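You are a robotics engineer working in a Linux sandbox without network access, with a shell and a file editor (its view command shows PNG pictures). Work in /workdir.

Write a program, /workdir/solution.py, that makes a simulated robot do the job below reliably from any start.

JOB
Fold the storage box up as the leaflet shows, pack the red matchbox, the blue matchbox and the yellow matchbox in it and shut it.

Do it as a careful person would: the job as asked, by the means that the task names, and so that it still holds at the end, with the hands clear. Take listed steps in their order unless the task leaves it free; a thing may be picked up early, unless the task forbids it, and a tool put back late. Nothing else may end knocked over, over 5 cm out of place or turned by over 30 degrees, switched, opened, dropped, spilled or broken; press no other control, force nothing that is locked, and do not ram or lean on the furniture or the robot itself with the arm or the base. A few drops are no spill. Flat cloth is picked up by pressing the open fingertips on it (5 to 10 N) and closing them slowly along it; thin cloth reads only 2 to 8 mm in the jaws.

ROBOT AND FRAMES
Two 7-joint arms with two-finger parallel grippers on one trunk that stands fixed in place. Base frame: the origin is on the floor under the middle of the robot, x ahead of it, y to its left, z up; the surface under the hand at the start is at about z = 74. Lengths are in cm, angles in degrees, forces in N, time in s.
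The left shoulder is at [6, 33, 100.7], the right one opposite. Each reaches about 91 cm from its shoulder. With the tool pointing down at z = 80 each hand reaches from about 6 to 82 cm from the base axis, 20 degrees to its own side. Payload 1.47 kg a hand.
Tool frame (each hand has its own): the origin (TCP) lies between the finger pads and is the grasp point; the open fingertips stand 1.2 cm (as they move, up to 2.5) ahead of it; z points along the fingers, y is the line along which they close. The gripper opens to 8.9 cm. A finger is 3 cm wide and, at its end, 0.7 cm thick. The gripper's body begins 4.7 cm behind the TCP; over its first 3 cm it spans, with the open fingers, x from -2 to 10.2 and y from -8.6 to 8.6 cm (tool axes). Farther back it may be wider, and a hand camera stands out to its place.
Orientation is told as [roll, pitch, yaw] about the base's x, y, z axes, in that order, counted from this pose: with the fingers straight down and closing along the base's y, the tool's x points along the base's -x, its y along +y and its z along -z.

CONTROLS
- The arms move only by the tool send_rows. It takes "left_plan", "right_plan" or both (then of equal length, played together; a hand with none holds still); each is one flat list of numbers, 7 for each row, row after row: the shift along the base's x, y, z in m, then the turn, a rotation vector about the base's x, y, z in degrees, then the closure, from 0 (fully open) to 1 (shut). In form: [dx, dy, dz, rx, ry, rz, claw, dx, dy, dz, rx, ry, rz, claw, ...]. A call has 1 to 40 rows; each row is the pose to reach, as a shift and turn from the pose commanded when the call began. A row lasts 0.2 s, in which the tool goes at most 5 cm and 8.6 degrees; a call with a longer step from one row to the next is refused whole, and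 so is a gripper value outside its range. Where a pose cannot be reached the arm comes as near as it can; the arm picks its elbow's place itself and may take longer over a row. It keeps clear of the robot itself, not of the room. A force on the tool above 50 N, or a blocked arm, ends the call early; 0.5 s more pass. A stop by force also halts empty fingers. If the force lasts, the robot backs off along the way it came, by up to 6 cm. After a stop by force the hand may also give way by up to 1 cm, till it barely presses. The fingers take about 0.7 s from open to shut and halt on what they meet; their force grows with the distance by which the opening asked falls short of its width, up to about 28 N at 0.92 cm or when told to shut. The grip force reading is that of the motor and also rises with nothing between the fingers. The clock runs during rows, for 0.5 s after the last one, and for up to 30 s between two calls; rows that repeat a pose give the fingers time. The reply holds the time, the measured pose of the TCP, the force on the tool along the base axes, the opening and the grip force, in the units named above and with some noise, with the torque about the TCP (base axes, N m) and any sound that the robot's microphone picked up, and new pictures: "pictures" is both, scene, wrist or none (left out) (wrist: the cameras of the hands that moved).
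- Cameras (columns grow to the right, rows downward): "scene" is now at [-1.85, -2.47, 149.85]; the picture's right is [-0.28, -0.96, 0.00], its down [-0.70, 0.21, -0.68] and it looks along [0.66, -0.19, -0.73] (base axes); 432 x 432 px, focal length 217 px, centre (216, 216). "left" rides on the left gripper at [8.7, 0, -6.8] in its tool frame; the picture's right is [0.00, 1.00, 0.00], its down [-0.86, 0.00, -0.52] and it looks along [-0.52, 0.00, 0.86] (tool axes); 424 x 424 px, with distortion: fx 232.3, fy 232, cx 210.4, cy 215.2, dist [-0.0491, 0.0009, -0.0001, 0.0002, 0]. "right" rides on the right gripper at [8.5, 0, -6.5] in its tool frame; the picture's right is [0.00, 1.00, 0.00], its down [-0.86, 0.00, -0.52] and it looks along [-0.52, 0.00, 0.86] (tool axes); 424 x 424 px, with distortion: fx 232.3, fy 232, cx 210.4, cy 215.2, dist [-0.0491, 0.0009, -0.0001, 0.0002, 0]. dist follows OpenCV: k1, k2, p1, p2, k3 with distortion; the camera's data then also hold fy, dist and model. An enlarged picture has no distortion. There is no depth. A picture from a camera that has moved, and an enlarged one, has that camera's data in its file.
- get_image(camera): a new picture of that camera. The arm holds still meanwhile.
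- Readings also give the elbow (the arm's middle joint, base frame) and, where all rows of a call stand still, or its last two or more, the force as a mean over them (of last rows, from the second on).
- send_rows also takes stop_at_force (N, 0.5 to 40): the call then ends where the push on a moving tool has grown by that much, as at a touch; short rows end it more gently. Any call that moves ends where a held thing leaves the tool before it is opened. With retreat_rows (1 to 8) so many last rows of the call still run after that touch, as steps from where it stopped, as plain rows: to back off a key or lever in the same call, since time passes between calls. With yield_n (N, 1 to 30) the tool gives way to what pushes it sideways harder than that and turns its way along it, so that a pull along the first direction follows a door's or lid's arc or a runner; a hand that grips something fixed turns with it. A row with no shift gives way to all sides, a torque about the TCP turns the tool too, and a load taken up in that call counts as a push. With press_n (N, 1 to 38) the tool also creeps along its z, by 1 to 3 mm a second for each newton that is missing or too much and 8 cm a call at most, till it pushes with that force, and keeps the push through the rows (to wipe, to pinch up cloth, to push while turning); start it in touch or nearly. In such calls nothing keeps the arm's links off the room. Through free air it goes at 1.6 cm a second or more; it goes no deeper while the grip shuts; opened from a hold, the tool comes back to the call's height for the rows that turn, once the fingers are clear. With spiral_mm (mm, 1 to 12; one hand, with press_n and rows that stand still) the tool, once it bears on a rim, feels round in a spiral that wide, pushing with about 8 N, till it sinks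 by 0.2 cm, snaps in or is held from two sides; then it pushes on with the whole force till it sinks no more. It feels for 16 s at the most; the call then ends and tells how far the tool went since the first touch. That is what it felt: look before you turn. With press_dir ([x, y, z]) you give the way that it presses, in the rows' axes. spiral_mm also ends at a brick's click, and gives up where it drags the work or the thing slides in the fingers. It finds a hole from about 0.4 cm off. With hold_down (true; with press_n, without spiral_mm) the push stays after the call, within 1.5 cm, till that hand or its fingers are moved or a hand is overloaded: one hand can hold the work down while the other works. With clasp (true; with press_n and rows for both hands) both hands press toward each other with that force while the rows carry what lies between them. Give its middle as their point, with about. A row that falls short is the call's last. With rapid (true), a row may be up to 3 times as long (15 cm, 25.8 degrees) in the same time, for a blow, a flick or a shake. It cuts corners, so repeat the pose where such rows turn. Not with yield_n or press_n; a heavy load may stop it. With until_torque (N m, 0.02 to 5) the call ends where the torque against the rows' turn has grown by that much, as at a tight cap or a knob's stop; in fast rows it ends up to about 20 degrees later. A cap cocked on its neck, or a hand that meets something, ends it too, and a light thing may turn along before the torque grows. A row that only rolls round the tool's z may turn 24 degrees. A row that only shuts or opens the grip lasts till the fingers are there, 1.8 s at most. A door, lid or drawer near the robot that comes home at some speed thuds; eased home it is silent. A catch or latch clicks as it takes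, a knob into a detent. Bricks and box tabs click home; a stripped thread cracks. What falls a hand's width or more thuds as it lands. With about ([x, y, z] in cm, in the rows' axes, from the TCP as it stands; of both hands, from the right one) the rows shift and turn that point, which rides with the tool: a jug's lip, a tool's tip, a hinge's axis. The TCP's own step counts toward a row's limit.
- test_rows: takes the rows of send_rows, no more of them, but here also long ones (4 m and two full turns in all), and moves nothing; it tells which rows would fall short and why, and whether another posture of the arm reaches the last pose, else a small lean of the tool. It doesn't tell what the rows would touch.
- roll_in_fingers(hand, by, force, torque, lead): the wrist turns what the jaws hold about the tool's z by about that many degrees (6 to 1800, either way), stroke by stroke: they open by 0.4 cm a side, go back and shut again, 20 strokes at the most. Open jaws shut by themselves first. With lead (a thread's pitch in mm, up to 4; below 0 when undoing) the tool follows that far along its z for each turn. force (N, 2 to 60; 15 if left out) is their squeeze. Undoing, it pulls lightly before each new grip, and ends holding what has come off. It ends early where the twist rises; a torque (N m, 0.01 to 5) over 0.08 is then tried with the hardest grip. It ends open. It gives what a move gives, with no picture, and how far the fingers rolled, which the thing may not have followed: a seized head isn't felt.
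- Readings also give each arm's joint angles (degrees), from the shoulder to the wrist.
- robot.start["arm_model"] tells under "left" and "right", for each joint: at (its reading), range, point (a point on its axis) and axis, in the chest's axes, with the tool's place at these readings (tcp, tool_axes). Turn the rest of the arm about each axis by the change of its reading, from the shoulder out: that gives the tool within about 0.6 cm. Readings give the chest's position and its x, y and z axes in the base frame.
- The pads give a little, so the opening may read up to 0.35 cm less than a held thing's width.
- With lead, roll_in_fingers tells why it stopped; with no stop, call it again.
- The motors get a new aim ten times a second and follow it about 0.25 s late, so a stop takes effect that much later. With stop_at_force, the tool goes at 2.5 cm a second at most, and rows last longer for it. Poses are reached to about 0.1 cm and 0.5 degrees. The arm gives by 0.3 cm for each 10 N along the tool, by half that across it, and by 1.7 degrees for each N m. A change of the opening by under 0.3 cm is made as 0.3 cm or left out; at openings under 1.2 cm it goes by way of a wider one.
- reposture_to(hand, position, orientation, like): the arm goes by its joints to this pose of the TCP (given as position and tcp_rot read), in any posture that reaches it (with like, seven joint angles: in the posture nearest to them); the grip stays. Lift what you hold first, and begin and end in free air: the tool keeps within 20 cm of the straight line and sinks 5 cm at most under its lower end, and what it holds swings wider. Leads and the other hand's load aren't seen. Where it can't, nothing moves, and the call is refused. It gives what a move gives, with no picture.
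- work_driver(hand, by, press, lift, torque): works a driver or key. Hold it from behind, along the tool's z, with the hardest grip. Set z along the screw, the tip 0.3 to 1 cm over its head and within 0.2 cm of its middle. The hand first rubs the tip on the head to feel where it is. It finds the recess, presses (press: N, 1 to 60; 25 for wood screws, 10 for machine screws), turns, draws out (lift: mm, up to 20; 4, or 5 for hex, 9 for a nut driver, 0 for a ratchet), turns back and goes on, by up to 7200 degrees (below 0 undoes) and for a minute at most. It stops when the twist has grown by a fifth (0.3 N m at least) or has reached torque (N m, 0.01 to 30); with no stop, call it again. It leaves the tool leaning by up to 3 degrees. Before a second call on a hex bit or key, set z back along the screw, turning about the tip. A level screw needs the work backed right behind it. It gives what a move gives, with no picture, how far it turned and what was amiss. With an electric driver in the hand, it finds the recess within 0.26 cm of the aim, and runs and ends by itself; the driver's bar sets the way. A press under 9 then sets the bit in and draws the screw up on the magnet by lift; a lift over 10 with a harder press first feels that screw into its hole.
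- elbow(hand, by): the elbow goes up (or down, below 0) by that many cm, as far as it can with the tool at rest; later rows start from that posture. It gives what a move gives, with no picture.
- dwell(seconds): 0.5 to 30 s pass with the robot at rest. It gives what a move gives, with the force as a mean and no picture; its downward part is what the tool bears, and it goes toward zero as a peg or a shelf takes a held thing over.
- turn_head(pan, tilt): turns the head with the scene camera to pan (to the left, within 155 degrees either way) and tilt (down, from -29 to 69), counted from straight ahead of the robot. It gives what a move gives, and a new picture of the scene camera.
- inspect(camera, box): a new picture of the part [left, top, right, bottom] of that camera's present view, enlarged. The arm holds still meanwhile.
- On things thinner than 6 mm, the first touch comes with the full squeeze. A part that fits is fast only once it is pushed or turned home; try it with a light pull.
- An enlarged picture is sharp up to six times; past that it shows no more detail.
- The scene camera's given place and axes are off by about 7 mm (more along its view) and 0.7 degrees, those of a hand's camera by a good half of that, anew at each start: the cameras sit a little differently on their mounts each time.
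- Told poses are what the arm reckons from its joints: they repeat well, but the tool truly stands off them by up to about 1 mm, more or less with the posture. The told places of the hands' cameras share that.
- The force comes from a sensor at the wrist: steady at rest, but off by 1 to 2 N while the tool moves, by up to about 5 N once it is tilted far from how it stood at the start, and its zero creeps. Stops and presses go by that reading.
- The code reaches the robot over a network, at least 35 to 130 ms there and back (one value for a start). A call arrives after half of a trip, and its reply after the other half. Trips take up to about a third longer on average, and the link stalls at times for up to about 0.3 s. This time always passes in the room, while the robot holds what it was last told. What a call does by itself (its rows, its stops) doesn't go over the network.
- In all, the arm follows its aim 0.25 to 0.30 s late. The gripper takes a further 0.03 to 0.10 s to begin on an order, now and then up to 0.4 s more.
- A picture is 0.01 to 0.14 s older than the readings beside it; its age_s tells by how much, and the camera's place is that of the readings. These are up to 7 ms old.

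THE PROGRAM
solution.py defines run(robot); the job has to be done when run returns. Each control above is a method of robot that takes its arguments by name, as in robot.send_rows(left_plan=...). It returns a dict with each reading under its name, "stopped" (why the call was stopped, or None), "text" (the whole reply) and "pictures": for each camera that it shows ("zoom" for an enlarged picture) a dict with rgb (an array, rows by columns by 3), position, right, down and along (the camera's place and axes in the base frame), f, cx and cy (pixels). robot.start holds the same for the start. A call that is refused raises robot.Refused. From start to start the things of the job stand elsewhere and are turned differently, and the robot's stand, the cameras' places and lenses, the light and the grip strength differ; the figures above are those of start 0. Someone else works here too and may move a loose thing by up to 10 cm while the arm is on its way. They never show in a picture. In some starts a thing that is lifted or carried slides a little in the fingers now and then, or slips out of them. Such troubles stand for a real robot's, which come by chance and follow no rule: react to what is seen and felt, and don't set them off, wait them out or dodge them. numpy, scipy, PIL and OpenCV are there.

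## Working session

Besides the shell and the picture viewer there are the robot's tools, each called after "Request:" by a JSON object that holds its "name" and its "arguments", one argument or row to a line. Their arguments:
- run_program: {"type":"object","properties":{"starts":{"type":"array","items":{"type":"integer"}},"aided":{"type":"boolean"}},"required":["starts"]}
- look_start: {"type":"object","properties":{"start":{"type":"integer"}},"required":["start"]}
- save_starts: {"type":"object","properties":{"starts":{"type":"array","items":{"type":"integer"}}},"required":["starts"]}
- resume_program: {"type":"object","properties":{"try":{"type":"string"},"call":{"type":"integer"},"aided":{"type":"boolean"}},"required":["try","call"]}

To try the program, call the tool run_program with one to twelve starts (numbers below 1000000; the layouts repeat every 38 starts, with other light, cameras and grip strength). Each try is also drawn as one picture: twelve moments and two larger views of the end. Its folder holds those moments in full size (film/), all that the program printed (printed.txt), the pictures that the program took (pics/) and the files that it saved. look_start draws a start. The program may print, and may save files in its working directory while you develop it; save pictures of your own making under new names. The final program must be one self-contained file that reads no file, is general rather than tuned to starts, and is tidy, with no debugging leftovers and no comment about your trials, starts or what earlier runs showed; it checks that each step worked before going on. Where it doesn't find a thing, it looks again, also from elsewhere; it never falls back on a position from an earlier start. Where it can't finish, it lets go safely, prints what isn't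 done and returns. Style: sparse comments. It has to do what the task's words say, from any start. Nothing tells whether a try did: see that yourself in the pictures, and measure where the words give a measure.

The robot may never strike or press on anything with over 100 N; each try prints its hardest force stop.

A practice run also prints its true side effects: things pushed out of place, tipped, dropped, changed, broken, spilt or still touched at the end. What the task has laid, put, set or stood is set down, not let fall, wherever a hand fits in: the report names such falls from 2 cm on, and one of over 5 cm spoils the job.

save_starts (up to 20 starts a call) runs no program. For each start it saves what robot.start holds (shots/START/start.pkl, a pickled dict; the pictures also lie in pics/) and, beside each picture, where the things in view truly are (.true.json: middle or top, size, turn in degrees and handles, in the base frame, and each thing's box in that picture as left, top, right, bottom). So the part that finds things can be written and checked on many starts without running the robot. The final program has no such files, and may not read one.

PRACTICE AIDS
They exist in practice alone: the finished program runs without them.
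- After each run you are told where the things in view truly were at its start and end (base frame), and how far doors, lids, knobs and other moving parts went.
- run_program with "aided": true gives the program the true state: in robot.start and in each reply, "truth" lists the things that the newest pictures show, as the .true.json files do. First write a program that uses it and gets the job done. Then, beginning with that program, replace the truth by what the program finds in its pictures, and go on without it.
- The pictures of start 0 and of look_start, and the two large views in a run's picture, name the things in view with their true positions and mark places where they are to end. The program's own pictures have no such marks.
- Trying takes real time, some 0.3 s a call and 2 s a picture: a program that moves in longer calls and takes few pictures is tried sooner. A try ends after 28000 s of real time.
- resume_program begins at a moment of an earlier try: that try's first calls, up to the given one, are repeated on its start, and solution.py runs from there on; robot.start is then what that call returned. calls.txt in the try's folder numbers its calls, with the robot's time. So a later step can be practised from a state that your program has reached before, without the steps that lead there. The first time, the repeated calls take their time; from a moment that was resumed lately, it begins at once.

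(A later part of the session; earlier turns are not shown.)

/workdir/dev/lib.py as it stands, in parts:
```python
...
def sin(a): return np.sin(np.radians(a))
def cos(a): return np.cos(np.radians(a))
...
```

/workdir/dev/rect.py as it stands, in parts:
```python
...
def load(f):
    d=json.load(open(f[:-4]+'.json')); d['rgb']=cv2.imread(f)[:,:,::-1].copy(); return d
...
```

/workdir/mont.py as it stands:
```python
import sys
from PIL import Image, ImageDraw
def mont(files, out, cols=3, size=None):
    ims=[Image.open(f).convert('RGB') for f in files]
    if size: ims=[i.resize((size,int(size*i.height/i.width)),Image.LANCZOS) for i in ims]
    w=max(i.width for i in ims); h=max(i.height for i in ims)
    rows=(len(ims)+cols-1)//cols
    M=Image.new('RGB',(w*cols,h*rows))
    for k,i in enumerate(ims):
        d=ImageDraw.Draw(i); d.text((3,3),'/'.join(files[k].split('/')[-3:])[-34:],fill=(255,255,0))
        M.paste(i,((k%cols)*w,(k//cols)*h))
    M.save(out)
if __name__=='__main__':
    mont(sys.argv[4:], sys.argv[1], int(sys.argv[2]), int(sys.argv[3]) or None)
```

```bash
cd /workdir; ls; ls dev runs; cat mk.sh; cat dev/lib.py
```

```text
__pycache__
dev
mk.sh
mont.py
pics
runs
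shots
solution.py
start0
tmp
dev:
cal1.py
e1.py
e10.py
e11.py
e12.py
e13.py
e14.py
e15.py
e16.py
e17.py
e18.py
e19.py
e2.py
e20.py
e21.py
e22.py
e23.py
e24.py
e3.py
e4.py
e5.py
e6.py
e7.py
e8.py
e9.py
lib.py
lib_old.py
rect.py
steps.py

runs:
002_start0
003_start0
004_start0
005_start0
006_start0
007_start0
008_start0
009_start0
010_start0
011_start0
012_start0
013_start0
014_start0
015_start0
016_start0
017_start0
018_start0
019_start0
020_start0
021_start0
022_start0
023_start0
024_start0
025_start0
026_start0
027_start0
028_start0
029_start0
030_start0
031_start0
032_start0
033_start0
034_start0
035_start0
036_start0
037_start0
038_start0
#!/bin/sh
cat dev/lib.py dev/steps.py "$1" > solution.py
import numpy as np, cv2, json, pickle
from scipy.spatial.transform import Rotation as Rot
np.set_printoptions(precision=2, suppress=True, linewidth=200)
DOWN = np.diag([-1., 1., -1.])
OPEN = 8.88
HAND = {1: 'right', -1: 'left'}
def V(*a): return np.array(a, float)
def turn(v): return Rot.from_rotvec(np.radians(v)).as_matrix()
def rotvec(R): return np.degrees(Rot.from_matrix(R).as_rotvec())
def rz(a): return turn([0, 0, a])
def sin(a): return np.sin(np.radians(a))
def cos(a): return np.cos(np.radians(a))
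norm = np.linalg.norm
def tip_ahead(w): return np.sqrt(5.5 ** 2 - (w / 2 - 0.86) ** 2) - 2.97
def tool_axes(q): return turn([-q[4], q[3], 0]) @ rz(q[5]) @ DOWN
def tool_pose(q):
    R = tool_axes(q)
    return q[:3] - R[:, 2] * tip_ahead(q[6]), R

def pose_of(tip, R, yaw, w):
    a = np.cross([0, 0, 1], -R[:, 2])
    a *= np.degrees(np.arccos(np.clip(-R[2, 2], -1, 1))) / max(norm(a), 1e-9)
    return V(*tip, a[1], -a[0], yaw + rotvec(turn(-a) @ R @ DOWN @ rz(-yaw))[2], w)

class Frame:
    def __init__(s, x, y, turned, z=74.0): s.o, s.turned = V(x, y, z), turned; s.R = rz(turned - 90)
    def at(s, *p): return s.o + s.R @ V(*p)
    def q(s, p, lean=(0, 0), yaw=0, w=0):
        return V(*s.at(*p), *(s.R[:2, :2] @ V(*lean)), yaw + s.turned, w)
def but(q, p=None, d=(0, 0, 0), w=None):
    q = q.copy()
    if p is not None: q[:3] = p
    q[:3] += d
    if w is not None: q[6] = w
    return q

class Rig:
    def __init__(s, robot):
        s.robot = robot; s.truth = {}; s.note(robot.start); s.q = {}; s.cmd = {}
        for h in HAND.values():
            w = s.width(h); s.q[h] = V(0, 0, 0, 0, 0, 145, OPEN if w > 8.7 else 0 if w < 0.7 else w); s.sync(h)
    def sync(s, h):
        p, R = s.cmd[h] = s.measured(h)
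        yaw, w = s.q[h][5:]
        s.q[h] = pose_of(p + R[:, 2] * tip_ahead(w), R, yaw, w)
    def note(s, r):
        if 'left_position' in r: s.last = r
        for l in r.get('text', '').split('\n'):
            if 'click' in l or 'sound' in l or 'thud' in l or 'heard' in l: print('  SOUND', l[:150])
        for t in r.get('truth', []) or []: s.truth[t['name']] = t
        return r
    def measured(s, h):
        return V(*s.last[h + '_position']), Rot.from_euler('xyz', s.last[h + '_tcp_rot'], degrees=True).as_matrix() @ DOWN
    def width(s, h): return s.last[h + '_grip_width']
    def force(s, h): return V(*s.last[h + '_wrist_force'])
    def tip(s, h):
        p, R = s.measured(h)
        return p + R[:, 2] * tip_ahead(s.width(h))
    def rows(s, paths, v, w):
        rows = {h: [] for h in paths}; cur = {h: s.q[h] for h in paths}
        for k in range(max(map(len, paths.values()))):
            to = {h: p[min(k, len(p) - 1)] for h, p in paths.items()}
            n = 1
            for h in paths:
                P = [tool_pose(cur[h] + (to[h] - cur[h]) * f) for f in np.linspace(0, 1, 9)]
                for a, b in zip(P, P[1:]):
                    n = max(n, 8 * norm(b[0] - a[0]) / v, 8 * norm(rotvec(b[1] @ a[1].T)) / w)
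                n = max(n, abs(to[h][6] - cur[h][6]) / 2.5)
            n = int(np.ceil(n - 1e-6))
            for h in paths: rows[h] += [cur[h] + (to[h] - cur[h]) * j / n for j in range(1, n + 1)]
            cur = to
        return rows
    def plan(s, h, rows):
        p0, R0 = s.cmd[h]; out = []
        for q in rows:
            p, R = tool_pose(q)
            out += [*((p - p0) / 100), *rotvec(R @ R0.T), np.clip(1 - q[6] / OPEN, 0, 1)]
        return [float(x) for x in out]
    def move(s, paths, v=4.0, w=7.5, wait=0, **kw):
        rows = s.rows(paths, v, w)
        for h in rows: rows[h] += [rows[h][-1]] * wait
        N = len(next(iter(rows.values())))
        for a in range(0, N, 40):
            r = s.note(s.robot.send_rows(**{h + '_plan': s.plan(h, rows[h][a:a + 40]) for h in rows}, **kw))
            for h in rows:
                s.q[h] = rows[h][a:a + 40][-1]; s.cmd[h] = tool_pose(s.q[h])
                p, R = s.measured(h); e = norm(p - s.cmd[h][0]); ea = norm(rotvec(R @ s.cmd[h][1].T))
                if r['stopped'] or 'press_n' in kw or (norm(s.force(h)) < 4 and (e > 0.15 or ea > 1)) or 'out of reach' in r['text']:
                    if not r['stopped'] and 'press_n' not in kw and (e > 0.6 or ea > 2): print('  SHORT', h, round(e, 2), round(ea, 1), extra(r))
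                    s.sync(h)
            if r['stopped']:
                if 'stop_at_force' not in kw: print('  STOP', extra(r))
                if 'left the tool' in r['text']:
                    import re
                    k = a + int(re.search(r'row (\d+)', r['text'][r['text'].index('stopped in'):]).group(1))
                    return s.move({h: rows[h][min(k, N - 1):] for h in rows}, 5, 8.5, **kw)
                break
        return r
    def go(s, h, *path, **kw): return s.move({h: path}, **kw)
    def by(s, h, d=(0, 0, 0), width=None, **kw): return s.go(h, but(s.q[h], d=d, w=width), **kw)

KNOWN = ('t:', 'left_', 'right_', 'chest', 'head pan')
def extra(r): return " ".join(l.replace("the force on the tool changed by as much as was asked; the commanded pose now lies on the row's line, as far along as the tool got", "touch") for l in r["text"].split("\n") if not l.startswith(KNOWN) and "joints allow" not in l and "stops so far" not in l)[:160]
def angles(r):
    return ' '.join(sorted('%s=%.0f' % (''.join(w[0] for w in t['name'][12:].split()).upper(), t['now']) for t in r.get('truth', []) if 'now' in t and t['name'].startswith('storage box') and abs(t['now']) > 0.5 and (abs(t['now'] - 90) > 2.5 or t['name'].endswith(('lid', 'flap', 'back wall')))))
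def true_frame(b):
    t = b.truth['storage box']; return Frame(t['centre'][0], t['centre'][1], t['yaw'] + 90)
SCENE = dict(position=V(-1.85, -2.47, 149.85), right=V(-0.2831, -0.9591, 0.0), down=V(-0.7001, 0.2067, -0.6835), along=V(0.6555, -0.1935, -0.73), f=217.3, cx=216, cy=216)
def snap(b, c=None, half=45):
    pic = b.robot.start.get('pictures', {}).get('scene', SCENE); pic = {k: np.array(v) for k, v in pic.items()}
    c = true_frame(b).o + V(2, 0, 3) if c is None else c
    d = c - pic['position']; z = d @ pic['along']
    u, v = pic['cx'] + pic['f'] * (d @ pic['right']) / z, pic['cy'] + pic['f'] * (d @ pic['down']) / z
    return b.note(b.robot.inspect(camera='scene', box=[int(u - half), int(v - half), int(u - half) + 2 * half, int(v - half) + 2 * half]))
def rep(b, h, tag='', F=None):
    t = b.truth['storage box']; F = F or true_frame(b)
    print('%s %s tip%s F%s w%.2f | %s %s %s | %s %s' % (tag, h[0], (F.R.T @ (b.tip(h) - F.o)).round(1), (F.R.T @ b.force(h)).round(1), b.width(h), t['centre'], t['yaw'], t['tilt'], angles(b.last), extra(b.last)))
def test(b, h, qs):
    r = b.robot.test_rows(**{h + '_plan': b.plan(h, qs)})
    return r['text']
def finger(F, p, lean, yaw, w, side):
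    """pose that puts the tip of the finger on the given side at p"""
    q = F.q(p, lean, yaw, w)
    y = tool_axes(q)[:, 1]
    return but(q, d=-y * np.sign(y @ (F.R @ V(*side))) * w / 2)
def press(b, h, q, n, gap=1.0):
    b.go(h, but(q, d=(0, 0, 5)), but(q, d=(0, 0, gap)))
    b.by(h, (0, 0, -gap - 0.8), v=0.3, stop_at_force=2)
    b.by(h, press_n=n, hold_down=True, press_dir=[0, 0, -1], wait=2)
```

```bash
cd /workdir; cat dev/steps.py
```

```text
FRONT, WALL = -5.35, 5.35
GRIP = 3.8
def outward(s): return 180 - 90 * s
def grip_pose(F, s, w=0, up=0):
    return F.q((s * GRIP, FRONT, 2.0 + up), (0, 0), outward(s), w)
def pinch(b, F, s):
    h = HAND[s]
    q = lambda w, up=0: but(grip_pose(F, s, w, up), d=F.R @ V(0, -w / 12, 0))
    b.go(h, q(5, 9), q(5), wait=1); b.go(h, q(3), q(1.5), q(0), wait=3)
def let_go(b, F, s):
    h = HAND[s]
    b.go(h, but(grip_pose(F, s, 3), d=F.R @ V(0, -0.3, 0)), wait=2); b.by(h, (0, 0, 7))
def front_wall(b, F):
    lam = 27
    def pad(a, s, out=0):
        l = min(lam, 90 - a)
        return finger(F, (-GRIP, FRONT - 0.1 - 5.25 * cos(a) + s * sin(l) - out, 0.1 + 5.3 * sin(a) - s * cos(l)), (0, -l), 270, OPEN, (0, -1, 0))
    def over(a): return finger(F, (-GRIP, FRONT - 4.3 * cos(a), 0.2 + 4.3 * sin(a)), (0, 0), 270, OPEN, (0, -1, 0))
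    hold = F.q((5.5, 1.5, 0.6), (22, 8), 90)
    b.move({'left': [but(pad(0, -3, 0.9), d=(0, 0, 14))], 'right': [but(hold, d=(0, 0, 10))]})
    press(b, 'right', hold, 15); rep(b, 'right', 'hold')
    b.go('left', pad(0, -3, 0.9), pad(0, 2.2, 0.9), v=2); rep(b, 'left', 'in')
    b.go('left', *[pad(a, 2.2 - a / 75) for a in (0, 10, 20, 35, 50, 63, 76, 90)], *[over(a) for a in (105, 120, 132, 144, 153)], v=1.5); rep(b, 'left', 'over')
    b.robot.dwell(seconds=12); snap(b); rep(b, 'left', 'over')
    b.go('left', over(110), but(over(80), d=(0, 0, 4)), F.q((-14, -5, 14), (-15, 0), 270, 0)); rep(b, 'left', 'back')
    b.by('right', (1, 0, 8)); rep(b, 'right', 'up')
def crease_back(b, F):
    pinch(b, F, 1); rep(b, 'right', 'pinch')
    press(b, 'left', F.q((-6, 9.0, 0.6), (-22, 8), 270), 6); rep(b, 'left', 'hold')
    def arc(be):
        t = be * 0.6
        return F.q((GRIP, 5.35 - 10.7 * cos(be) + 2 * sin(t), 10.7 * sin(be) + 2 * cos(t)), (0, t), 90)
    b.go('right', *[arc(x) for x in range(10, 61, 10)], v=1.5, wait=12); snap(b); rep(b, 'right', 60)
    b.go('left', F.q((-10, 10, 6), (-22, 8), 270), F.q((-20, 6, 18), (-15, 0), 270), F.q((-20, -2, 18), (-15, 0), 270)); rep(b, 'right', 'free')
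    b.go('right', *[arc(x) for x in range(50, -1, -10)], v=2); snap(b); rep(b, 'right', 'down')
    press(b, 'left', F.q((-6, 0, 0.6), (-25, -5), 270), 15); rep(b, 'left', 'hold')
    let_go(b, F, 1); snap(b); rep(b, 'right', 'up')
def side_q(F, s, p, lean=45, w=0): return finger(F, (s * p[0], p[1], p[2]), (s * lean, 0), 0, w, (-s, 0, 1))
def wing_push(F, a):
    if a < 90: return side_q(F, 1, (9.5, 6.9 + 13.2 * cos(a), max(1.2, 13.2 * sin(a) - 3.8)))
    return side_q(F, 1, (9.5, 6.9 + 9.5 * cos(a), 9.5 * sin(a) + 0.3))
def wall_push(F, s, a): return side_q(F, s, (5.5, 7.05 + 4.5 * cos(a), 4.5 * sin(a) + 0.2))
def back_wall(b, F):
    b.go('right', F.q((20, 0, 14), (20, 0), 45), side_q(F, 1, (18, 18.5, 7)), side_q(F, 1, (14.5, 18.5, 1.2)), side_q(F, 1, (9.5, 18.5, 1.2)), v=3); rep(b, 'right', 'under')
    b.go('right', *[wing_push(F, a) for a in (30, 45, 60)], v=2); snap(b); rep(b, 'right', 60)
    b.go('right', *[wing_push(F, a) for a in (75, 90, 98)], v=2, wait=5); snap(b); rep(b, 'right', 98)
    b.go('right', *[wing_push(F, a) for a in (90, 75, 60, 45)], v=3); rep(b, 'right', 45)
    b.go('left', F.q((-8, 0, 7), (-25, -5), 270))
    press(b, 'left', F.q((-17.5, 0, 0.2), (-5, 0), 270, 6), 15); rep(b, 'left', 'hold')
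    b.go('right', *[wing_push(F, a) for a in (60, 75, 90, 105)], *[wall_push(F, 1, a) for a in (105, 120, 135)], v=2); snap(b); rep(b, 'right', 135)
    for a in (145, 151, 156):
        b.go('right', wall_push(F, 1, a), v=1); snap(b); rep(b, 'right', a)
    b.robot.dwell(seconds=12); snap(b); rep(b, 'right', 'held')
    b.go('right', *[wall_push(F, 1, a) for a in (130, 110, 90, 70)], side_q(F, 1, (18, 11, 9)), v=3); snap(b); rep(b, 'right', 'off')
    b.by('left', (0, 0, 8))
def ear(b, F, s, side, most=140):
    h = HAND[s]
    def at(e, r=3.1): return side_q(F, s, (8.8 + r * cos(e), side * (5.45 - r * sin(e) + 1.55 * np.clip((90 - e) / 25, -1, 1)), 1.6))
    start = side_q(F, s, (12.3, side * 8.5, 1.6))
    b.go(h, but(start, d=F.R @ V(s * 5, 0, 7)), start)
    b.go(h, at(0, 3.7), at(25, 3.6), at(50, 3.3), *[at(e) for e in (70, 90, 115, most)], v=1.5, wait=4); snap(b); rep(b, h, 'ear')
    b.go(h, at(110), at(80), but(at(80), d=F.R @ V(s * 7, 0, 6))); rep(b, h, 'ear off')
def tipped(F, s, a):
    x, z = 8.57 - GRIP, 2.0
    return F.q((s * (8.57 - x * cos(a) + z * sin(a)), FRONT, x * sin(a) + z * cos(a) + 0.35 * sin(a)), (s * a, 0), outward(s))
def anvil(b, F, s, most=58):
    h = HAND[s]
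    b.go(h, *[tipped(F, s, a) for a in np.linspace(0, most, 5)], w=6, wait=10); snap(b); rep(b, h, 'anvil', F)
    b.go(h, *[tipped(F, s, a) for a in np.linspace(most, 0, 5)]); snap(b); rep(b, h, 'level', F)
def park(b, F, s, yaw): b.go(HAND[s], F.q((s * 22, -5, 16), (s * 20, 0), b.q[HAND[s]][5], 0), F.q((s * 22, -5, 16), (s * 20, 0), yaw, 0))
def swap(b, F, s):
    """hand s takes the front wall, the other one clears off"""
    park(b, F, s, outward(s)); let_go(b, F, -s); park(b, F, -s, 0); pinch(b, F, s); rep(b, HAND[s], 'pinch', F)
def lean_out(F, s, a, tip=0):
    x, z = 8.57 - GRIP, 2.0 * cos(a)
    return F.q((s * (8.57 - x * cos(tip) + z * sin(tip)), FRONT - 2 * sin(a), x * sin(tip) + z * cos(tip) + 0.35 * sin(tip)), (s * tip, -a), outward(s))
def side_v(F, s, x, z, lean, w, y=-0.4, back=8):
    R = F.R @ turn([0, s * lean, 0]) @ turn([back, 0, 0]) @ rz(90) @ DOWN
    return pose_of(F.at(s * (x + w / 2 * cos(lean)), y, z - w / 2 * sin(lean)), R, F.turned, w)
def raise_side(b, F, s):
    h, o = HAND[s], HAND[-s]
    b.move({o: [lean_out(F, -s, 3, 12)], h: [side_q(F, s, (25, 0, 7))]})
    b.go(h, side_q(F, s, (23, 0, 1.0)), side_q(F, s, (17.5, 0, 1.0)), v=2)
    b.go(o, lean_out(F, -s, 2)); snap(b); rep(b, h, 'level', F)
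    def at(a, r, w=0): return side_v(F, s, 8.9 + r * cos(a), r * sin(a), 45, w)
    b.go(h, at(25, 8.5), at(45, 8.2), at(65, 8), at(78, 8.2, 4.2), v=1.5); snap(b); rep(b, h, 'up', F)
def nudge(b, F, s):
    h = HAND[s]
    b.go(h, side_q(F, s, (16, 11, 8)), side_q(F, s, (6.5, 11, 4.2)))
    b.go(h, side_q(F, s, (6.5, 6.75, 4.2)), v=1.5, wait=5); snap(b); rep(b, h, 'nudge', F)
    b.go(h, side_q(F, s, (6.5, 9, 4.2)), side_q(F, s, (16, 9, 8))); snap(b); rep(b, h, 'off', F)
def vee(F, s, t):
    r = 2.75 - 0.4 * min(t / 100, 1)
    x0, r = (8.57, r) if t <= 90 else (8.1, r - 0.47)
    off = 0.1 + 0.59 * sin(max(45 - t, 0))
    x, z = x0 - r * sin(t) + off * cos(t), 5.45 + r * cos(t) + off * sin(t)
    lean = min(45, (180 - t) / 2)
    return side_v(F, s, x, z + 0.2, lean, 4.1 if t < 90 else (8.72 - x) / cos(lean))
def roll_side(b, F, s):
    h = HAND[s]
    def at(t, z, lean):
        x = 8.1 - 0.1 / cos(180 - t) - (5.45 - z) * np.tan(np.radians(180 - t))
        return side_v(F, s, x, z + 0.2, lean, (8.62 - x) / cos(lean))
    b.go(h, *[vee(F, s, t) for t in range(0, 111, 10)], v=0.6, w=4); snap(b); rep(b, h, 110, F)
    for t, z, lean in ((130, 3.0, 15), (145, 2.1, 8), (158, 1.8, 4), (170, 1.9, 2), (180, 2.0, 0)):
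        b.go(h, at(t, z, lean), v=0.4, w=4, wait=2); snap(b); rep(b, h, t, F)
    b.by(h, width=0, wait=5); snap(b); rep(b, h, 'pinch', F)
    b.by(h, width=2.5, wait=3); b.by(h, (0, 0, 6)); snap(b); rep(b, h, 'open', F)
def seat(b, F, s):
    h = HAND[s]
    b.go(h, side_v(F, s, 8.2, 7, 0, 0, back=5), wait=2); b.by(h, (0, 0, -2), v=0.2, stop_at_force=10); snap(b); rep(b, h, 'seat', F)
    b.by(h, (0, 0, 4)); snap(b); rep(b, h, 'off', F)
def squeeze(b, F, s):
    h = HAND[s]
    b.go(h, side_v(F, s, 7.05, 7, 0, 2.5), side_v(F, s, 7.05, 2.2, 0, 2.5), wait=1)
    b.by(h, width=0, wait=4); rep(b, h, 'squeeze', F)
    b.by(h, width=2.5, wait=2); b.by(h, (0, 0, 5)); snap(b); rep(b, h, 'open', F)
def wing(b, F, s, most=162, lean=55):
    h = HAND[s]
    def at(e, r=2.9): return side_q(F, s, (8.25 + r * cos(e), 5.45 - r * sin(e) + 1.55 * np.clip((90 - e) / 25, -1, 1), 8.9), lean)
    start = side_q(F, s, (11.3, 8.5, 8.9), lean)
    b.go(h, but(start, d=F.R @ V(s * 7, -6, 3)), but(start, d=F.R @ V(s * 7, 0, 0)), start)
    for E in ((0, 25, 50, 70, 90, 115, 140, most),):
        b.go(h, *[at(e) for e in E], v=1.5); snap(b); rep(b, h, E[-1], F)
    b.robot.dwell(seconds=8)
    b.go(h, at(130), at(100), at(80), but(at(80), d=F.R @ V(s * 7, 0, 3))); snap(b); rep(b, h, 'wing off', F)
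def hold_side(b, F, s):
    l = 25
    press(b, HAND[s], F.q((s * (8.1 + 1.55 * cos(l)), 0, 5.55 - 1.0 * sin(l)), (s * l, 0), outward(s), 6), 12); rep(b, HAND[s], 'hold', F)
def corner(F, y, z, edge): return side_q(F, 1, (3, y - edge * 1.55, z + 0.38), 40)
def on_lid(F, a, r, off=0.1): return corner(F, 5.35 - r * sin(a) + off * cos(a), 5.45 + r * cos(a) + off * sin(a), -1)
def on_tuck(F, a, t, r, off=0.1):
    u = a + t
    return corner(F, 5.35 - 10.4 * sin(a) - r * sin(u) + off * cos(u), 5.45 + 10.4 * cos(a) + r * cos(u) + off * sin(u), 1)
def lid_grip(F, w, up=0): return F.q((-8.0 - up * sin(27), 5.35, 12.4 + up * cos(27)), (-27, 0), 270, w)
def crease_tuck(b, F, most=118):
    h = 'right'
    def at(t, off=0.1): return corner(F, 5.35 - 3.6 * sin(t) + off * cos(t), 15.85 + 3.6 * cos(t) + off * sin(t), np.clip((t - 90) / 12, -1, 1))
    b.go(h, but(at(0, 1.5), d=F.R @ V(14, -5, 0)), but(at(0, 1.5), d=F.R @ V(10, 0, 0)), at(0, 1.5))
    b.go(h, *[at(t) for t in (0, 25, 50, 78, 90, 102, most)], v=1.5, wait=3); snap(b); rep(b, h, 'tuck', F)
    b.go(h, at(100), at(80), at(45), but(at(45), d=F.R @ V(10, 0, 2))); snap(b); rep(b, h, 'off', F)
def shut(b, F):
    h = 'right'
    b.go(h, but(on_lid(F, 0, 9.5, 1.5), d=F.R @ V(12, 0, 0)), on_lid(F, 0, 9.5, 1.5))
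    b.go(h, *[on_lid(F, a, 9.5) for a in (0, 15, 30, 45, 60, 72, 84)], v=2.5, wait=5); snap(b); rep(b, h, 84, F)
    b.go(h, on_lid(F, 72, 9.5), on_lid(F, 58, 10.4), on_tuck(F, 58, 62, 0), v=2.5); snap(b); rep(b, h, 58, F)
    for P in (((60, 63, 1.5), (62, 67, 2.9)), ((60, 85, 3.0),), ((55, 100, 3.0), (54, 112, 3.0)), ((61, 112, 3.0),), ((69, 109, 3.0),)):
        b.go(h, *[on_tuck(F, *p) for p in P], v=1.5); snap(b); rep(b, h, P[-1], F)
    b.by(h, F.R @ V(0, -2.0, 0.5)); snap(b); rep(b, h, 'off', F)
    b.by(h, (0, 0, 6))
    b.go(h, on_lid(F, 60, 9.5, 0.3), on_lid(F, 65, 9.5), on_lid(F, 75, 9.5), on_lid(F, 84, 9.5), v=1.5); snap(b); rep(b, h, 84, F)
    b.by(h, (0, 0, -1.6), v=0.3, stop_at_force=12); snap(b); rep(b, h, 'down', F)
    b.by(h, (0, 0, 8)); snap(b); rep(b, h, 'off', F)
```

```bash
cd /workdir; for f in e15 e17 e19 e23 e24; do echo "### $f"; cat dev/$f.py; done; cat dev/rect.py; cat dev/cal1.py
```

```text
### e15
def run(robot):
    b = Rig(robot); F = true_frame(b)
    front_wall(b, F); F = true_frame(b)
    crease_back(b, F); F = true_frame(b)
    back_wall(b, F); F = true_frame(b)
    park(b, F, 1, 0); park(b, F, -1, 270); pinch(b, F, -1); snap(b); rep(b, 'left', 'pinch')
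    ear(b, F, 1, 1, 165); ear(b, F, 1, -1, 162); snap(b); rep(b, 'left', 'ears')
### e17
def run(robot):
    b = Rig(robot); F = Frame(43.1, -26.1, -3)
    b.q['left'][5:] = 270, 0; b.sync('left'); b.q['right'][5:] = 0, 0; b.sync('right')
    nudge(b, F, 1)
    raise_side(b, F, 1)
    t = true_frame(b); F = Frame(43.1, t.o[1], -3); print(F.o)
    roll_side(b, F, 1)
### e19
def run(robot):
    b = Rig(robot); F = Frame(43.1, -26.1, -3)
    b.q['left'][5:] = 270, 0; b.sync('left'); b.q['right'][5] = 0; b.sync('right')
    seat(b, F, 1)
    swap(b, F, 1)
    ear(b, F, -1, 1, 165); ear(b, F, -1, -1, 162); nudge(b, F, -1)
    raise_side(b, F, -1)
    t = true_frame(b); F = Frame(43.1, t.o[1], -3); print(F.o)
    roll_side(b, F, -1); seat(b, F, -1)
### e23
def run(robot):
    b = Rig(robot); F = Frame(43.0, -26.1, -3)
    b.q['left'][5:] = 0, 0; b.sync('left'); b.q['right'][5:] = 90, 0; b.sync('right')
    park(b, F, -1, 270)
    b.go('left', lid_grip(F, 4, 9), lid_grip(F, 4), wait=1); b.by('left', width=0, wait=4); rep(b, 'left', 'lid', F)
    let_go(b, F, 1); park(b, F, 1, 0)
    wing(b, F, 1); crease_tuck(b, F)
    park(b, F, 1, 90); pinch(b, F, 1); rep(b, 'right', 'pinch', F)
    b.by('left', width=4, wait=2); b.go('left', lid_grip(F, 4, 9)); park(b, F, -1, 0)
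    wing(b, F, -1)
    park(b, F, -1, 270); hold_side(b, F, -1)
    let_go(b, F, 1); park(b, F, 1, 0); snap(b)
    shut(b, F)
    b.by('left', (0, 5, 10)); robot.dwell(seconds=20); snap(b); print(angles(b.note(robot.get_image(camera='left'))))
### e24
def run(robot):
    b = Rig(robot); F = Frame(43.0, -26.1, -3)
    b.q['left'][5:] = 270, 6; b.sync('left'); b.q['right'][5:] = 0, 0; b.sync('right')
    shut(b, F)
    b.by('left', (0, 5, 10)); robot.dwell(seconds=30); snap(b); print(angles(b.note(robot.get_image(camera='left'))))
import numpy as np, cv2, json
def load(f):
    d=json.load(open(f[:-4]+'.json')); d['rgb']=cv2.imread(f)[:,:,::-1].copy(); return d
def project(pic,P):
    d=P-np.array(pic['position']); z=d@np.array(pic['along'])
    x=d@np.array(pic['right'])/z; y=d@np.array(pic['down'])/z
    if 'dist' in pic:
        k1,k2,p1,p2,k3=pic['dist']; r=x*x+y*y; s=1+k1*r+k2*r*r+k3*r**3
        x,y=x*s+2*p1*x*y+p2*(r+2*x*x),y*s+p1*(r+2*y*y)+2*p2*x*y
    return np.stack([pic['cx']+pic['f']*x,pic['cy']+pic.get('fy',pic['f'])*y],-1)
def rect(pic,c,yaw,xr,yr,s,z=74.15):
    a=np.radians(yaw); X,Y=np.meshgrid(np.arange(xr[0],xr[1],1/s),np.arange(yr[1],yr[0],-1/s))
    P=np.stack([c[0]+X*np.cos(a)-Y*np.sin(a),c[1]+X*np.sin(a)+Y*np.cos(a),X*0+z],-1)
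    uv=project(pic,P).astype(np.float32)-0.5
    return cv2.remap(pic['rgb'],uv[...,0],uv[...,1],cv2.INTER_CUBIC)
import sys; sys.path.insert(0,'dev')
from rect import *
from scipy.optimize import least_squares
from scipy.spatial.transform import Rotation as Rot
np.set_printoptions(precision=3, suppress=True, linewidth=200)
P=[load(f'runs/015_start0/pics/{n:03d}_right.png') for n in (6,10,13,17,20)]
def fix(p,x):
    A=np.array([p['right'],p['down'],p['along']]).T
    q=dict(p); q['position']=np.array(p['position'])+A@x[:3]
    A=A@Rot.from_rotvec(np.radians(x[3:6])).as_matrix()
    q['right'],q['down'],q['along']=A.T
    return q
for p in P:
    f=p['rgb'].astype(np.float32)
    d=(f[...,0]-f[...,1])/(f.sum(2)+10)
    m=np.ones(d.shape,np.float32); m[255:,:135]=0; m[255:,280:]=0; m[380:]=0; m[:3]=0; m[:,:3]=0; m[:,-3:]=0
    p['d']=np.clip((d+0.12)/0.19,0,1); p['m']=m
def rs(p,key,c,yaw,xr,yr,s,z=74.17):
    q=dict(p); q['rgb']=p[key]; return rect(q,c,yaw,xr,yr,s,z)
x=np.zeros(6)
c=(48.3,-33.9)
for sig in (4,2,1):
    for p in P: p['b']=cv2.GaussianBlur(p['d'],(0,0),sig)
    M=[rs(fix(p,x),'m',c,-85,(-21,21),(-9,27),4)>0.99 for p in P]
    def res(x):
        I=[rs(fix(p,x),'b',c,-85,(-21,21),(-9,27),4) for p in P]
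        return np.concatenate([(I[i]-I[j])[M[i]&M[j]] for i in range(5) for j in range(i)]+[x*0.05])
    def jac(x):
        return np.array([(res(x+e*0.05)-res(x-e*0.05))/0.1 for e in np.eye(6)]).T
    r=least_squares(res,x,jac,loss='soft_l1',f_scale=0.1,max_nfev=15); x=r.x; print(sig,x,r.cost)
np.save('tmp/cal0.npy',x)
s=25
I=[rs(fix(p,x),'rgb',c,-85,(-21,21),(-12,28),s).astype(float) for p in P]; M=[np.clip(rs(fix(p,x),'m',c,-85,(-21,21),(-12,28),s),0,1)[...,None] for p in P]
A=sum(i*m for i,m in zip(I,M))/(sum(M)+1e-6)
cv2.imwrite('tmp/r.png',A[:,:,::-1].astype(np.uint8))
```

```bash
cd /workdir; cat > dev/lay.py <<'E'
import json,pickle,numpy as np
for n in range(20):
    T={}
    for c in ('scene','left','right'):
        d=json.load(open(f'shots/{n}/pics/000_{c}.true.json'))
        for t in d['things']: T[t['name']]=t
    s=pickle.load(open(f'shots/{n}/start.pkl','rb'))
    b=T['storage box']
    out=f"{n:2d} box {b['centre'][:2]} {b['yaw']:.0f} |"
    a=np.radians(b['yaw']); R=np.array([[np.cos(a),np.sin(a)],[-np.sin(a),np.cos(a)]])
    for k in ('red','yellow','blue'):
        t=T.get(k+' matchbox')
        if t: out+=f" {k[0]} {np.round(t['centre'],1).tolist()} {t['yaw']:.0f} rel{np.round(R@(np.array(t['centre'][:2])-b['centre'][:2])).astype(int).tolist()}"
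    g=[t for k,t in T.items() if 'glue' in k]
    print(out, '| glue', g[0]['centre'][:2] if g else None)
print(sorted(T))
E
python3 dev/lay.py; python3 mont.py tmp/m.png 5 380 $(for i in 0 1 2 3 4 5 6 7 8 9 10 11 12 13 14 15 16 17 18 19; do echo shots/$i/pics/000_scene.png; done)
```

```text
 0 box [48.3, -33.9] -85 | r [58.5, -11.3, 74.8] -7 rel[-22, 12] y [74.0, -3.6, 74.8] -108 rel[-28, 28] b [66.4, -51.8, 74.8] -1 rel[19, 16] | glue [58.5, 1.5]
 1 box [57.8, -24.7] -113 | r [81.3, -13.4, 74.8] -51 rel[-20, 17] y [79.4, 2.0, 74.8] -124 rel[-33, 9] b [67.2, -47.6, 74.8] -4 rel[17, 18] | glue [68.5, 1.5]
 2 box [54.4, -22.5] -87 | r [72.3, 5.3, 74.8] -30 rel[-27, 19] y [73.9, -5.0, 74.8] -31 rel[-16, 20] b [68.7, -40.1, 74.8] -161 rel[18, 13] | glue None
 3 box [42.8, -18.4] -124 | r [69.7, 1.2, 74.8] -34 rel[-31, 11] y [62.0, -0.1, 74.8] 114 rel[-26, 6] b [60.9, -47.0, 74.8] 7 rel[14, 31] | glue [48.5, 6.5]
 4 box [63.0, -24.2] -58 | r [78.1, -0.3, 74.8] 7 rel[-12, 25] y [83.6, -7.4, 75.0] -58 rel[-3, 26] b [66.3, -48.7, 74.8] 126 rel[23, -10] | glue [68.5, 1.5]
 5 box [60.3, -25.3] -76 | r [70.0, -3.0, 74.8] 65 rel[-19, 15] y [76.6, 4.8, 74.8] -146 rel[-25, 23] b [80.9, -42.2, 74.8] 77 rel[21, 16] | glue [68.5, 6.5]
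 6 box [51.4, -25.6] -118 | r [49.8, -3.8, 74.8] -103 rel[-18, -12] y [65.4, -2.7, 74.8] -151 rel[-27, 2] b [66.1, -47.9, 74.8] -98 rel[13, 23] | glue [58.5, 6.5]
 7 box [56.7, -29.9] -109 | r [70.3, -6.8, 74.8] -3 rel[-26, 5] y [77.1, 2.8, 74.8] 45 rel[-38, 9] b [62.5, -48.7, 74.8] -129 rel[16, 12] | glue None
 8 box [41.8, -28.1] -97 | r [52.6, -4.8, 74.8] -145 rel[-24, 8] y [56.2, 6.1, 74.8] 66 rel[-36, 10] b [61.4, -42.6, 75.0] -24 rel[12, 21] | glue [48.5, 6.5]
 9 box [53.9, -32.8] -82 | r [63.3, -12.8, 74.8] -19 rel[-18, 12] y [73.7, -6.8, 74.8] -81 rel[-23, 23] b [69.8, -46.4, 74.8] 159 rel[16, 14] | glue None
10 box [50.8, -26.6] -113 | r [67.0, -3.8, 74.8] -176 rel[-27, 6] y [70.1, 6.7, 74.8] 55 rel[-38, 5] b [70.0, -40.6, 75.0] 6 rel[5, 23] | glue [58.5, 6.5]
11 box [52.6, -29.1] -83 | r [71.1, -8.3, 74.8] 139 rel[-18, 21] y [81.2, 2.9, 74.8] 9 rel[-28, 32] b [70.5, -45.6, 74.8] -31 rel[19, 16] | glue [58.5, 6.5]
12 box [61.6, -31.0] -59 | r [83.1, 0.9, 74.8] -63 rel[-16, 35] y [62.0, -1.3, 74.8] 162 rel[-25, 16] b [81.0, -47.5, 74.8] -180 rel[24, 8] | glue [68.5, 6.5]
13 box [56.4, -29.2] -58 | r [80.8, 2.8, 74.8] 122 rel[-14, 38] y [63.3, -1.7, 74.8] -173 rel[-20, 20] b [65.4, -46.6, 75.0] -114 rel[20, -2] | glue [63.5, 6.5]
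14 box [38.8, -14.5] -90 | r [70.5, 2.7, 74.8] -21 rel[-17, 32] y [56.5, -4.2, 75.0] 159 rel[-10, 18] b [54.1, -37.8, 74.8] -96 rel[23, 15] | glue [48.5, 6.5]
15 box [32.5, -21.2] -96 | r [55.6, -9.5, 74.8] -41 rel[-14, 22] y [52.9, -0.7, 74.8] -157 rel[-23, 18] b [41.8, -44.5, 74.8] 148 rel[22, 12] | glue [43.5, 1.5]
16 box [54.5, -29.5] -71 | r [71.3, -9.4, 74.8] -105 rel[-14, 22] y [71.4, -0.6, 74.8] -178 rel[-22, 25] b [76.7, -43.2, 74.8] 99 rel[20, 17] | glue [63.5, 1.5]
17 box [51.3, -27.1] -94 | r [65.9, -8.2, 74.8] 27 rel[-20, 13] y [73.6, -10.4, 74.8] -79 rel[-18, 21] b [73.3, -48.7, 74.8] 26 rel[20, 23] | glue [63.5, 1.5]
18 box [48.8, -35.5] -51 | r [59.7, -11.9, 74.8] 52 rel[-11, 23] y [66.4, -4.7, 74.8] -8 rel[-13, 33] b [64.7, -58.2, 74.8] -95 rel[28, -2] | glue None
19 box [51.3, -32.8] -65 | r [55.1, -9.1, 74.8] 20 rel[-20, 13] y [68.5, -8.4, 74.8] 147 rel[-15, 26] b [71.5, -51.5, 74.8] 136 rel[25, 10] | glue [58.5, 1.5]
['blue matchbox', 'glue pot', 'red matchbox', 'short paste brush', 'storage box', 'storage box back wall', 'storage box front wall', 'storage box inside', 'storage box left inner wall', 'storage box right back ear', 'storage box right front ear', 'storage box right inner wall', 'storage box right outer wall', 'storage box right wall top', 'yellow little drawer', 'yellow matchbox']
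```

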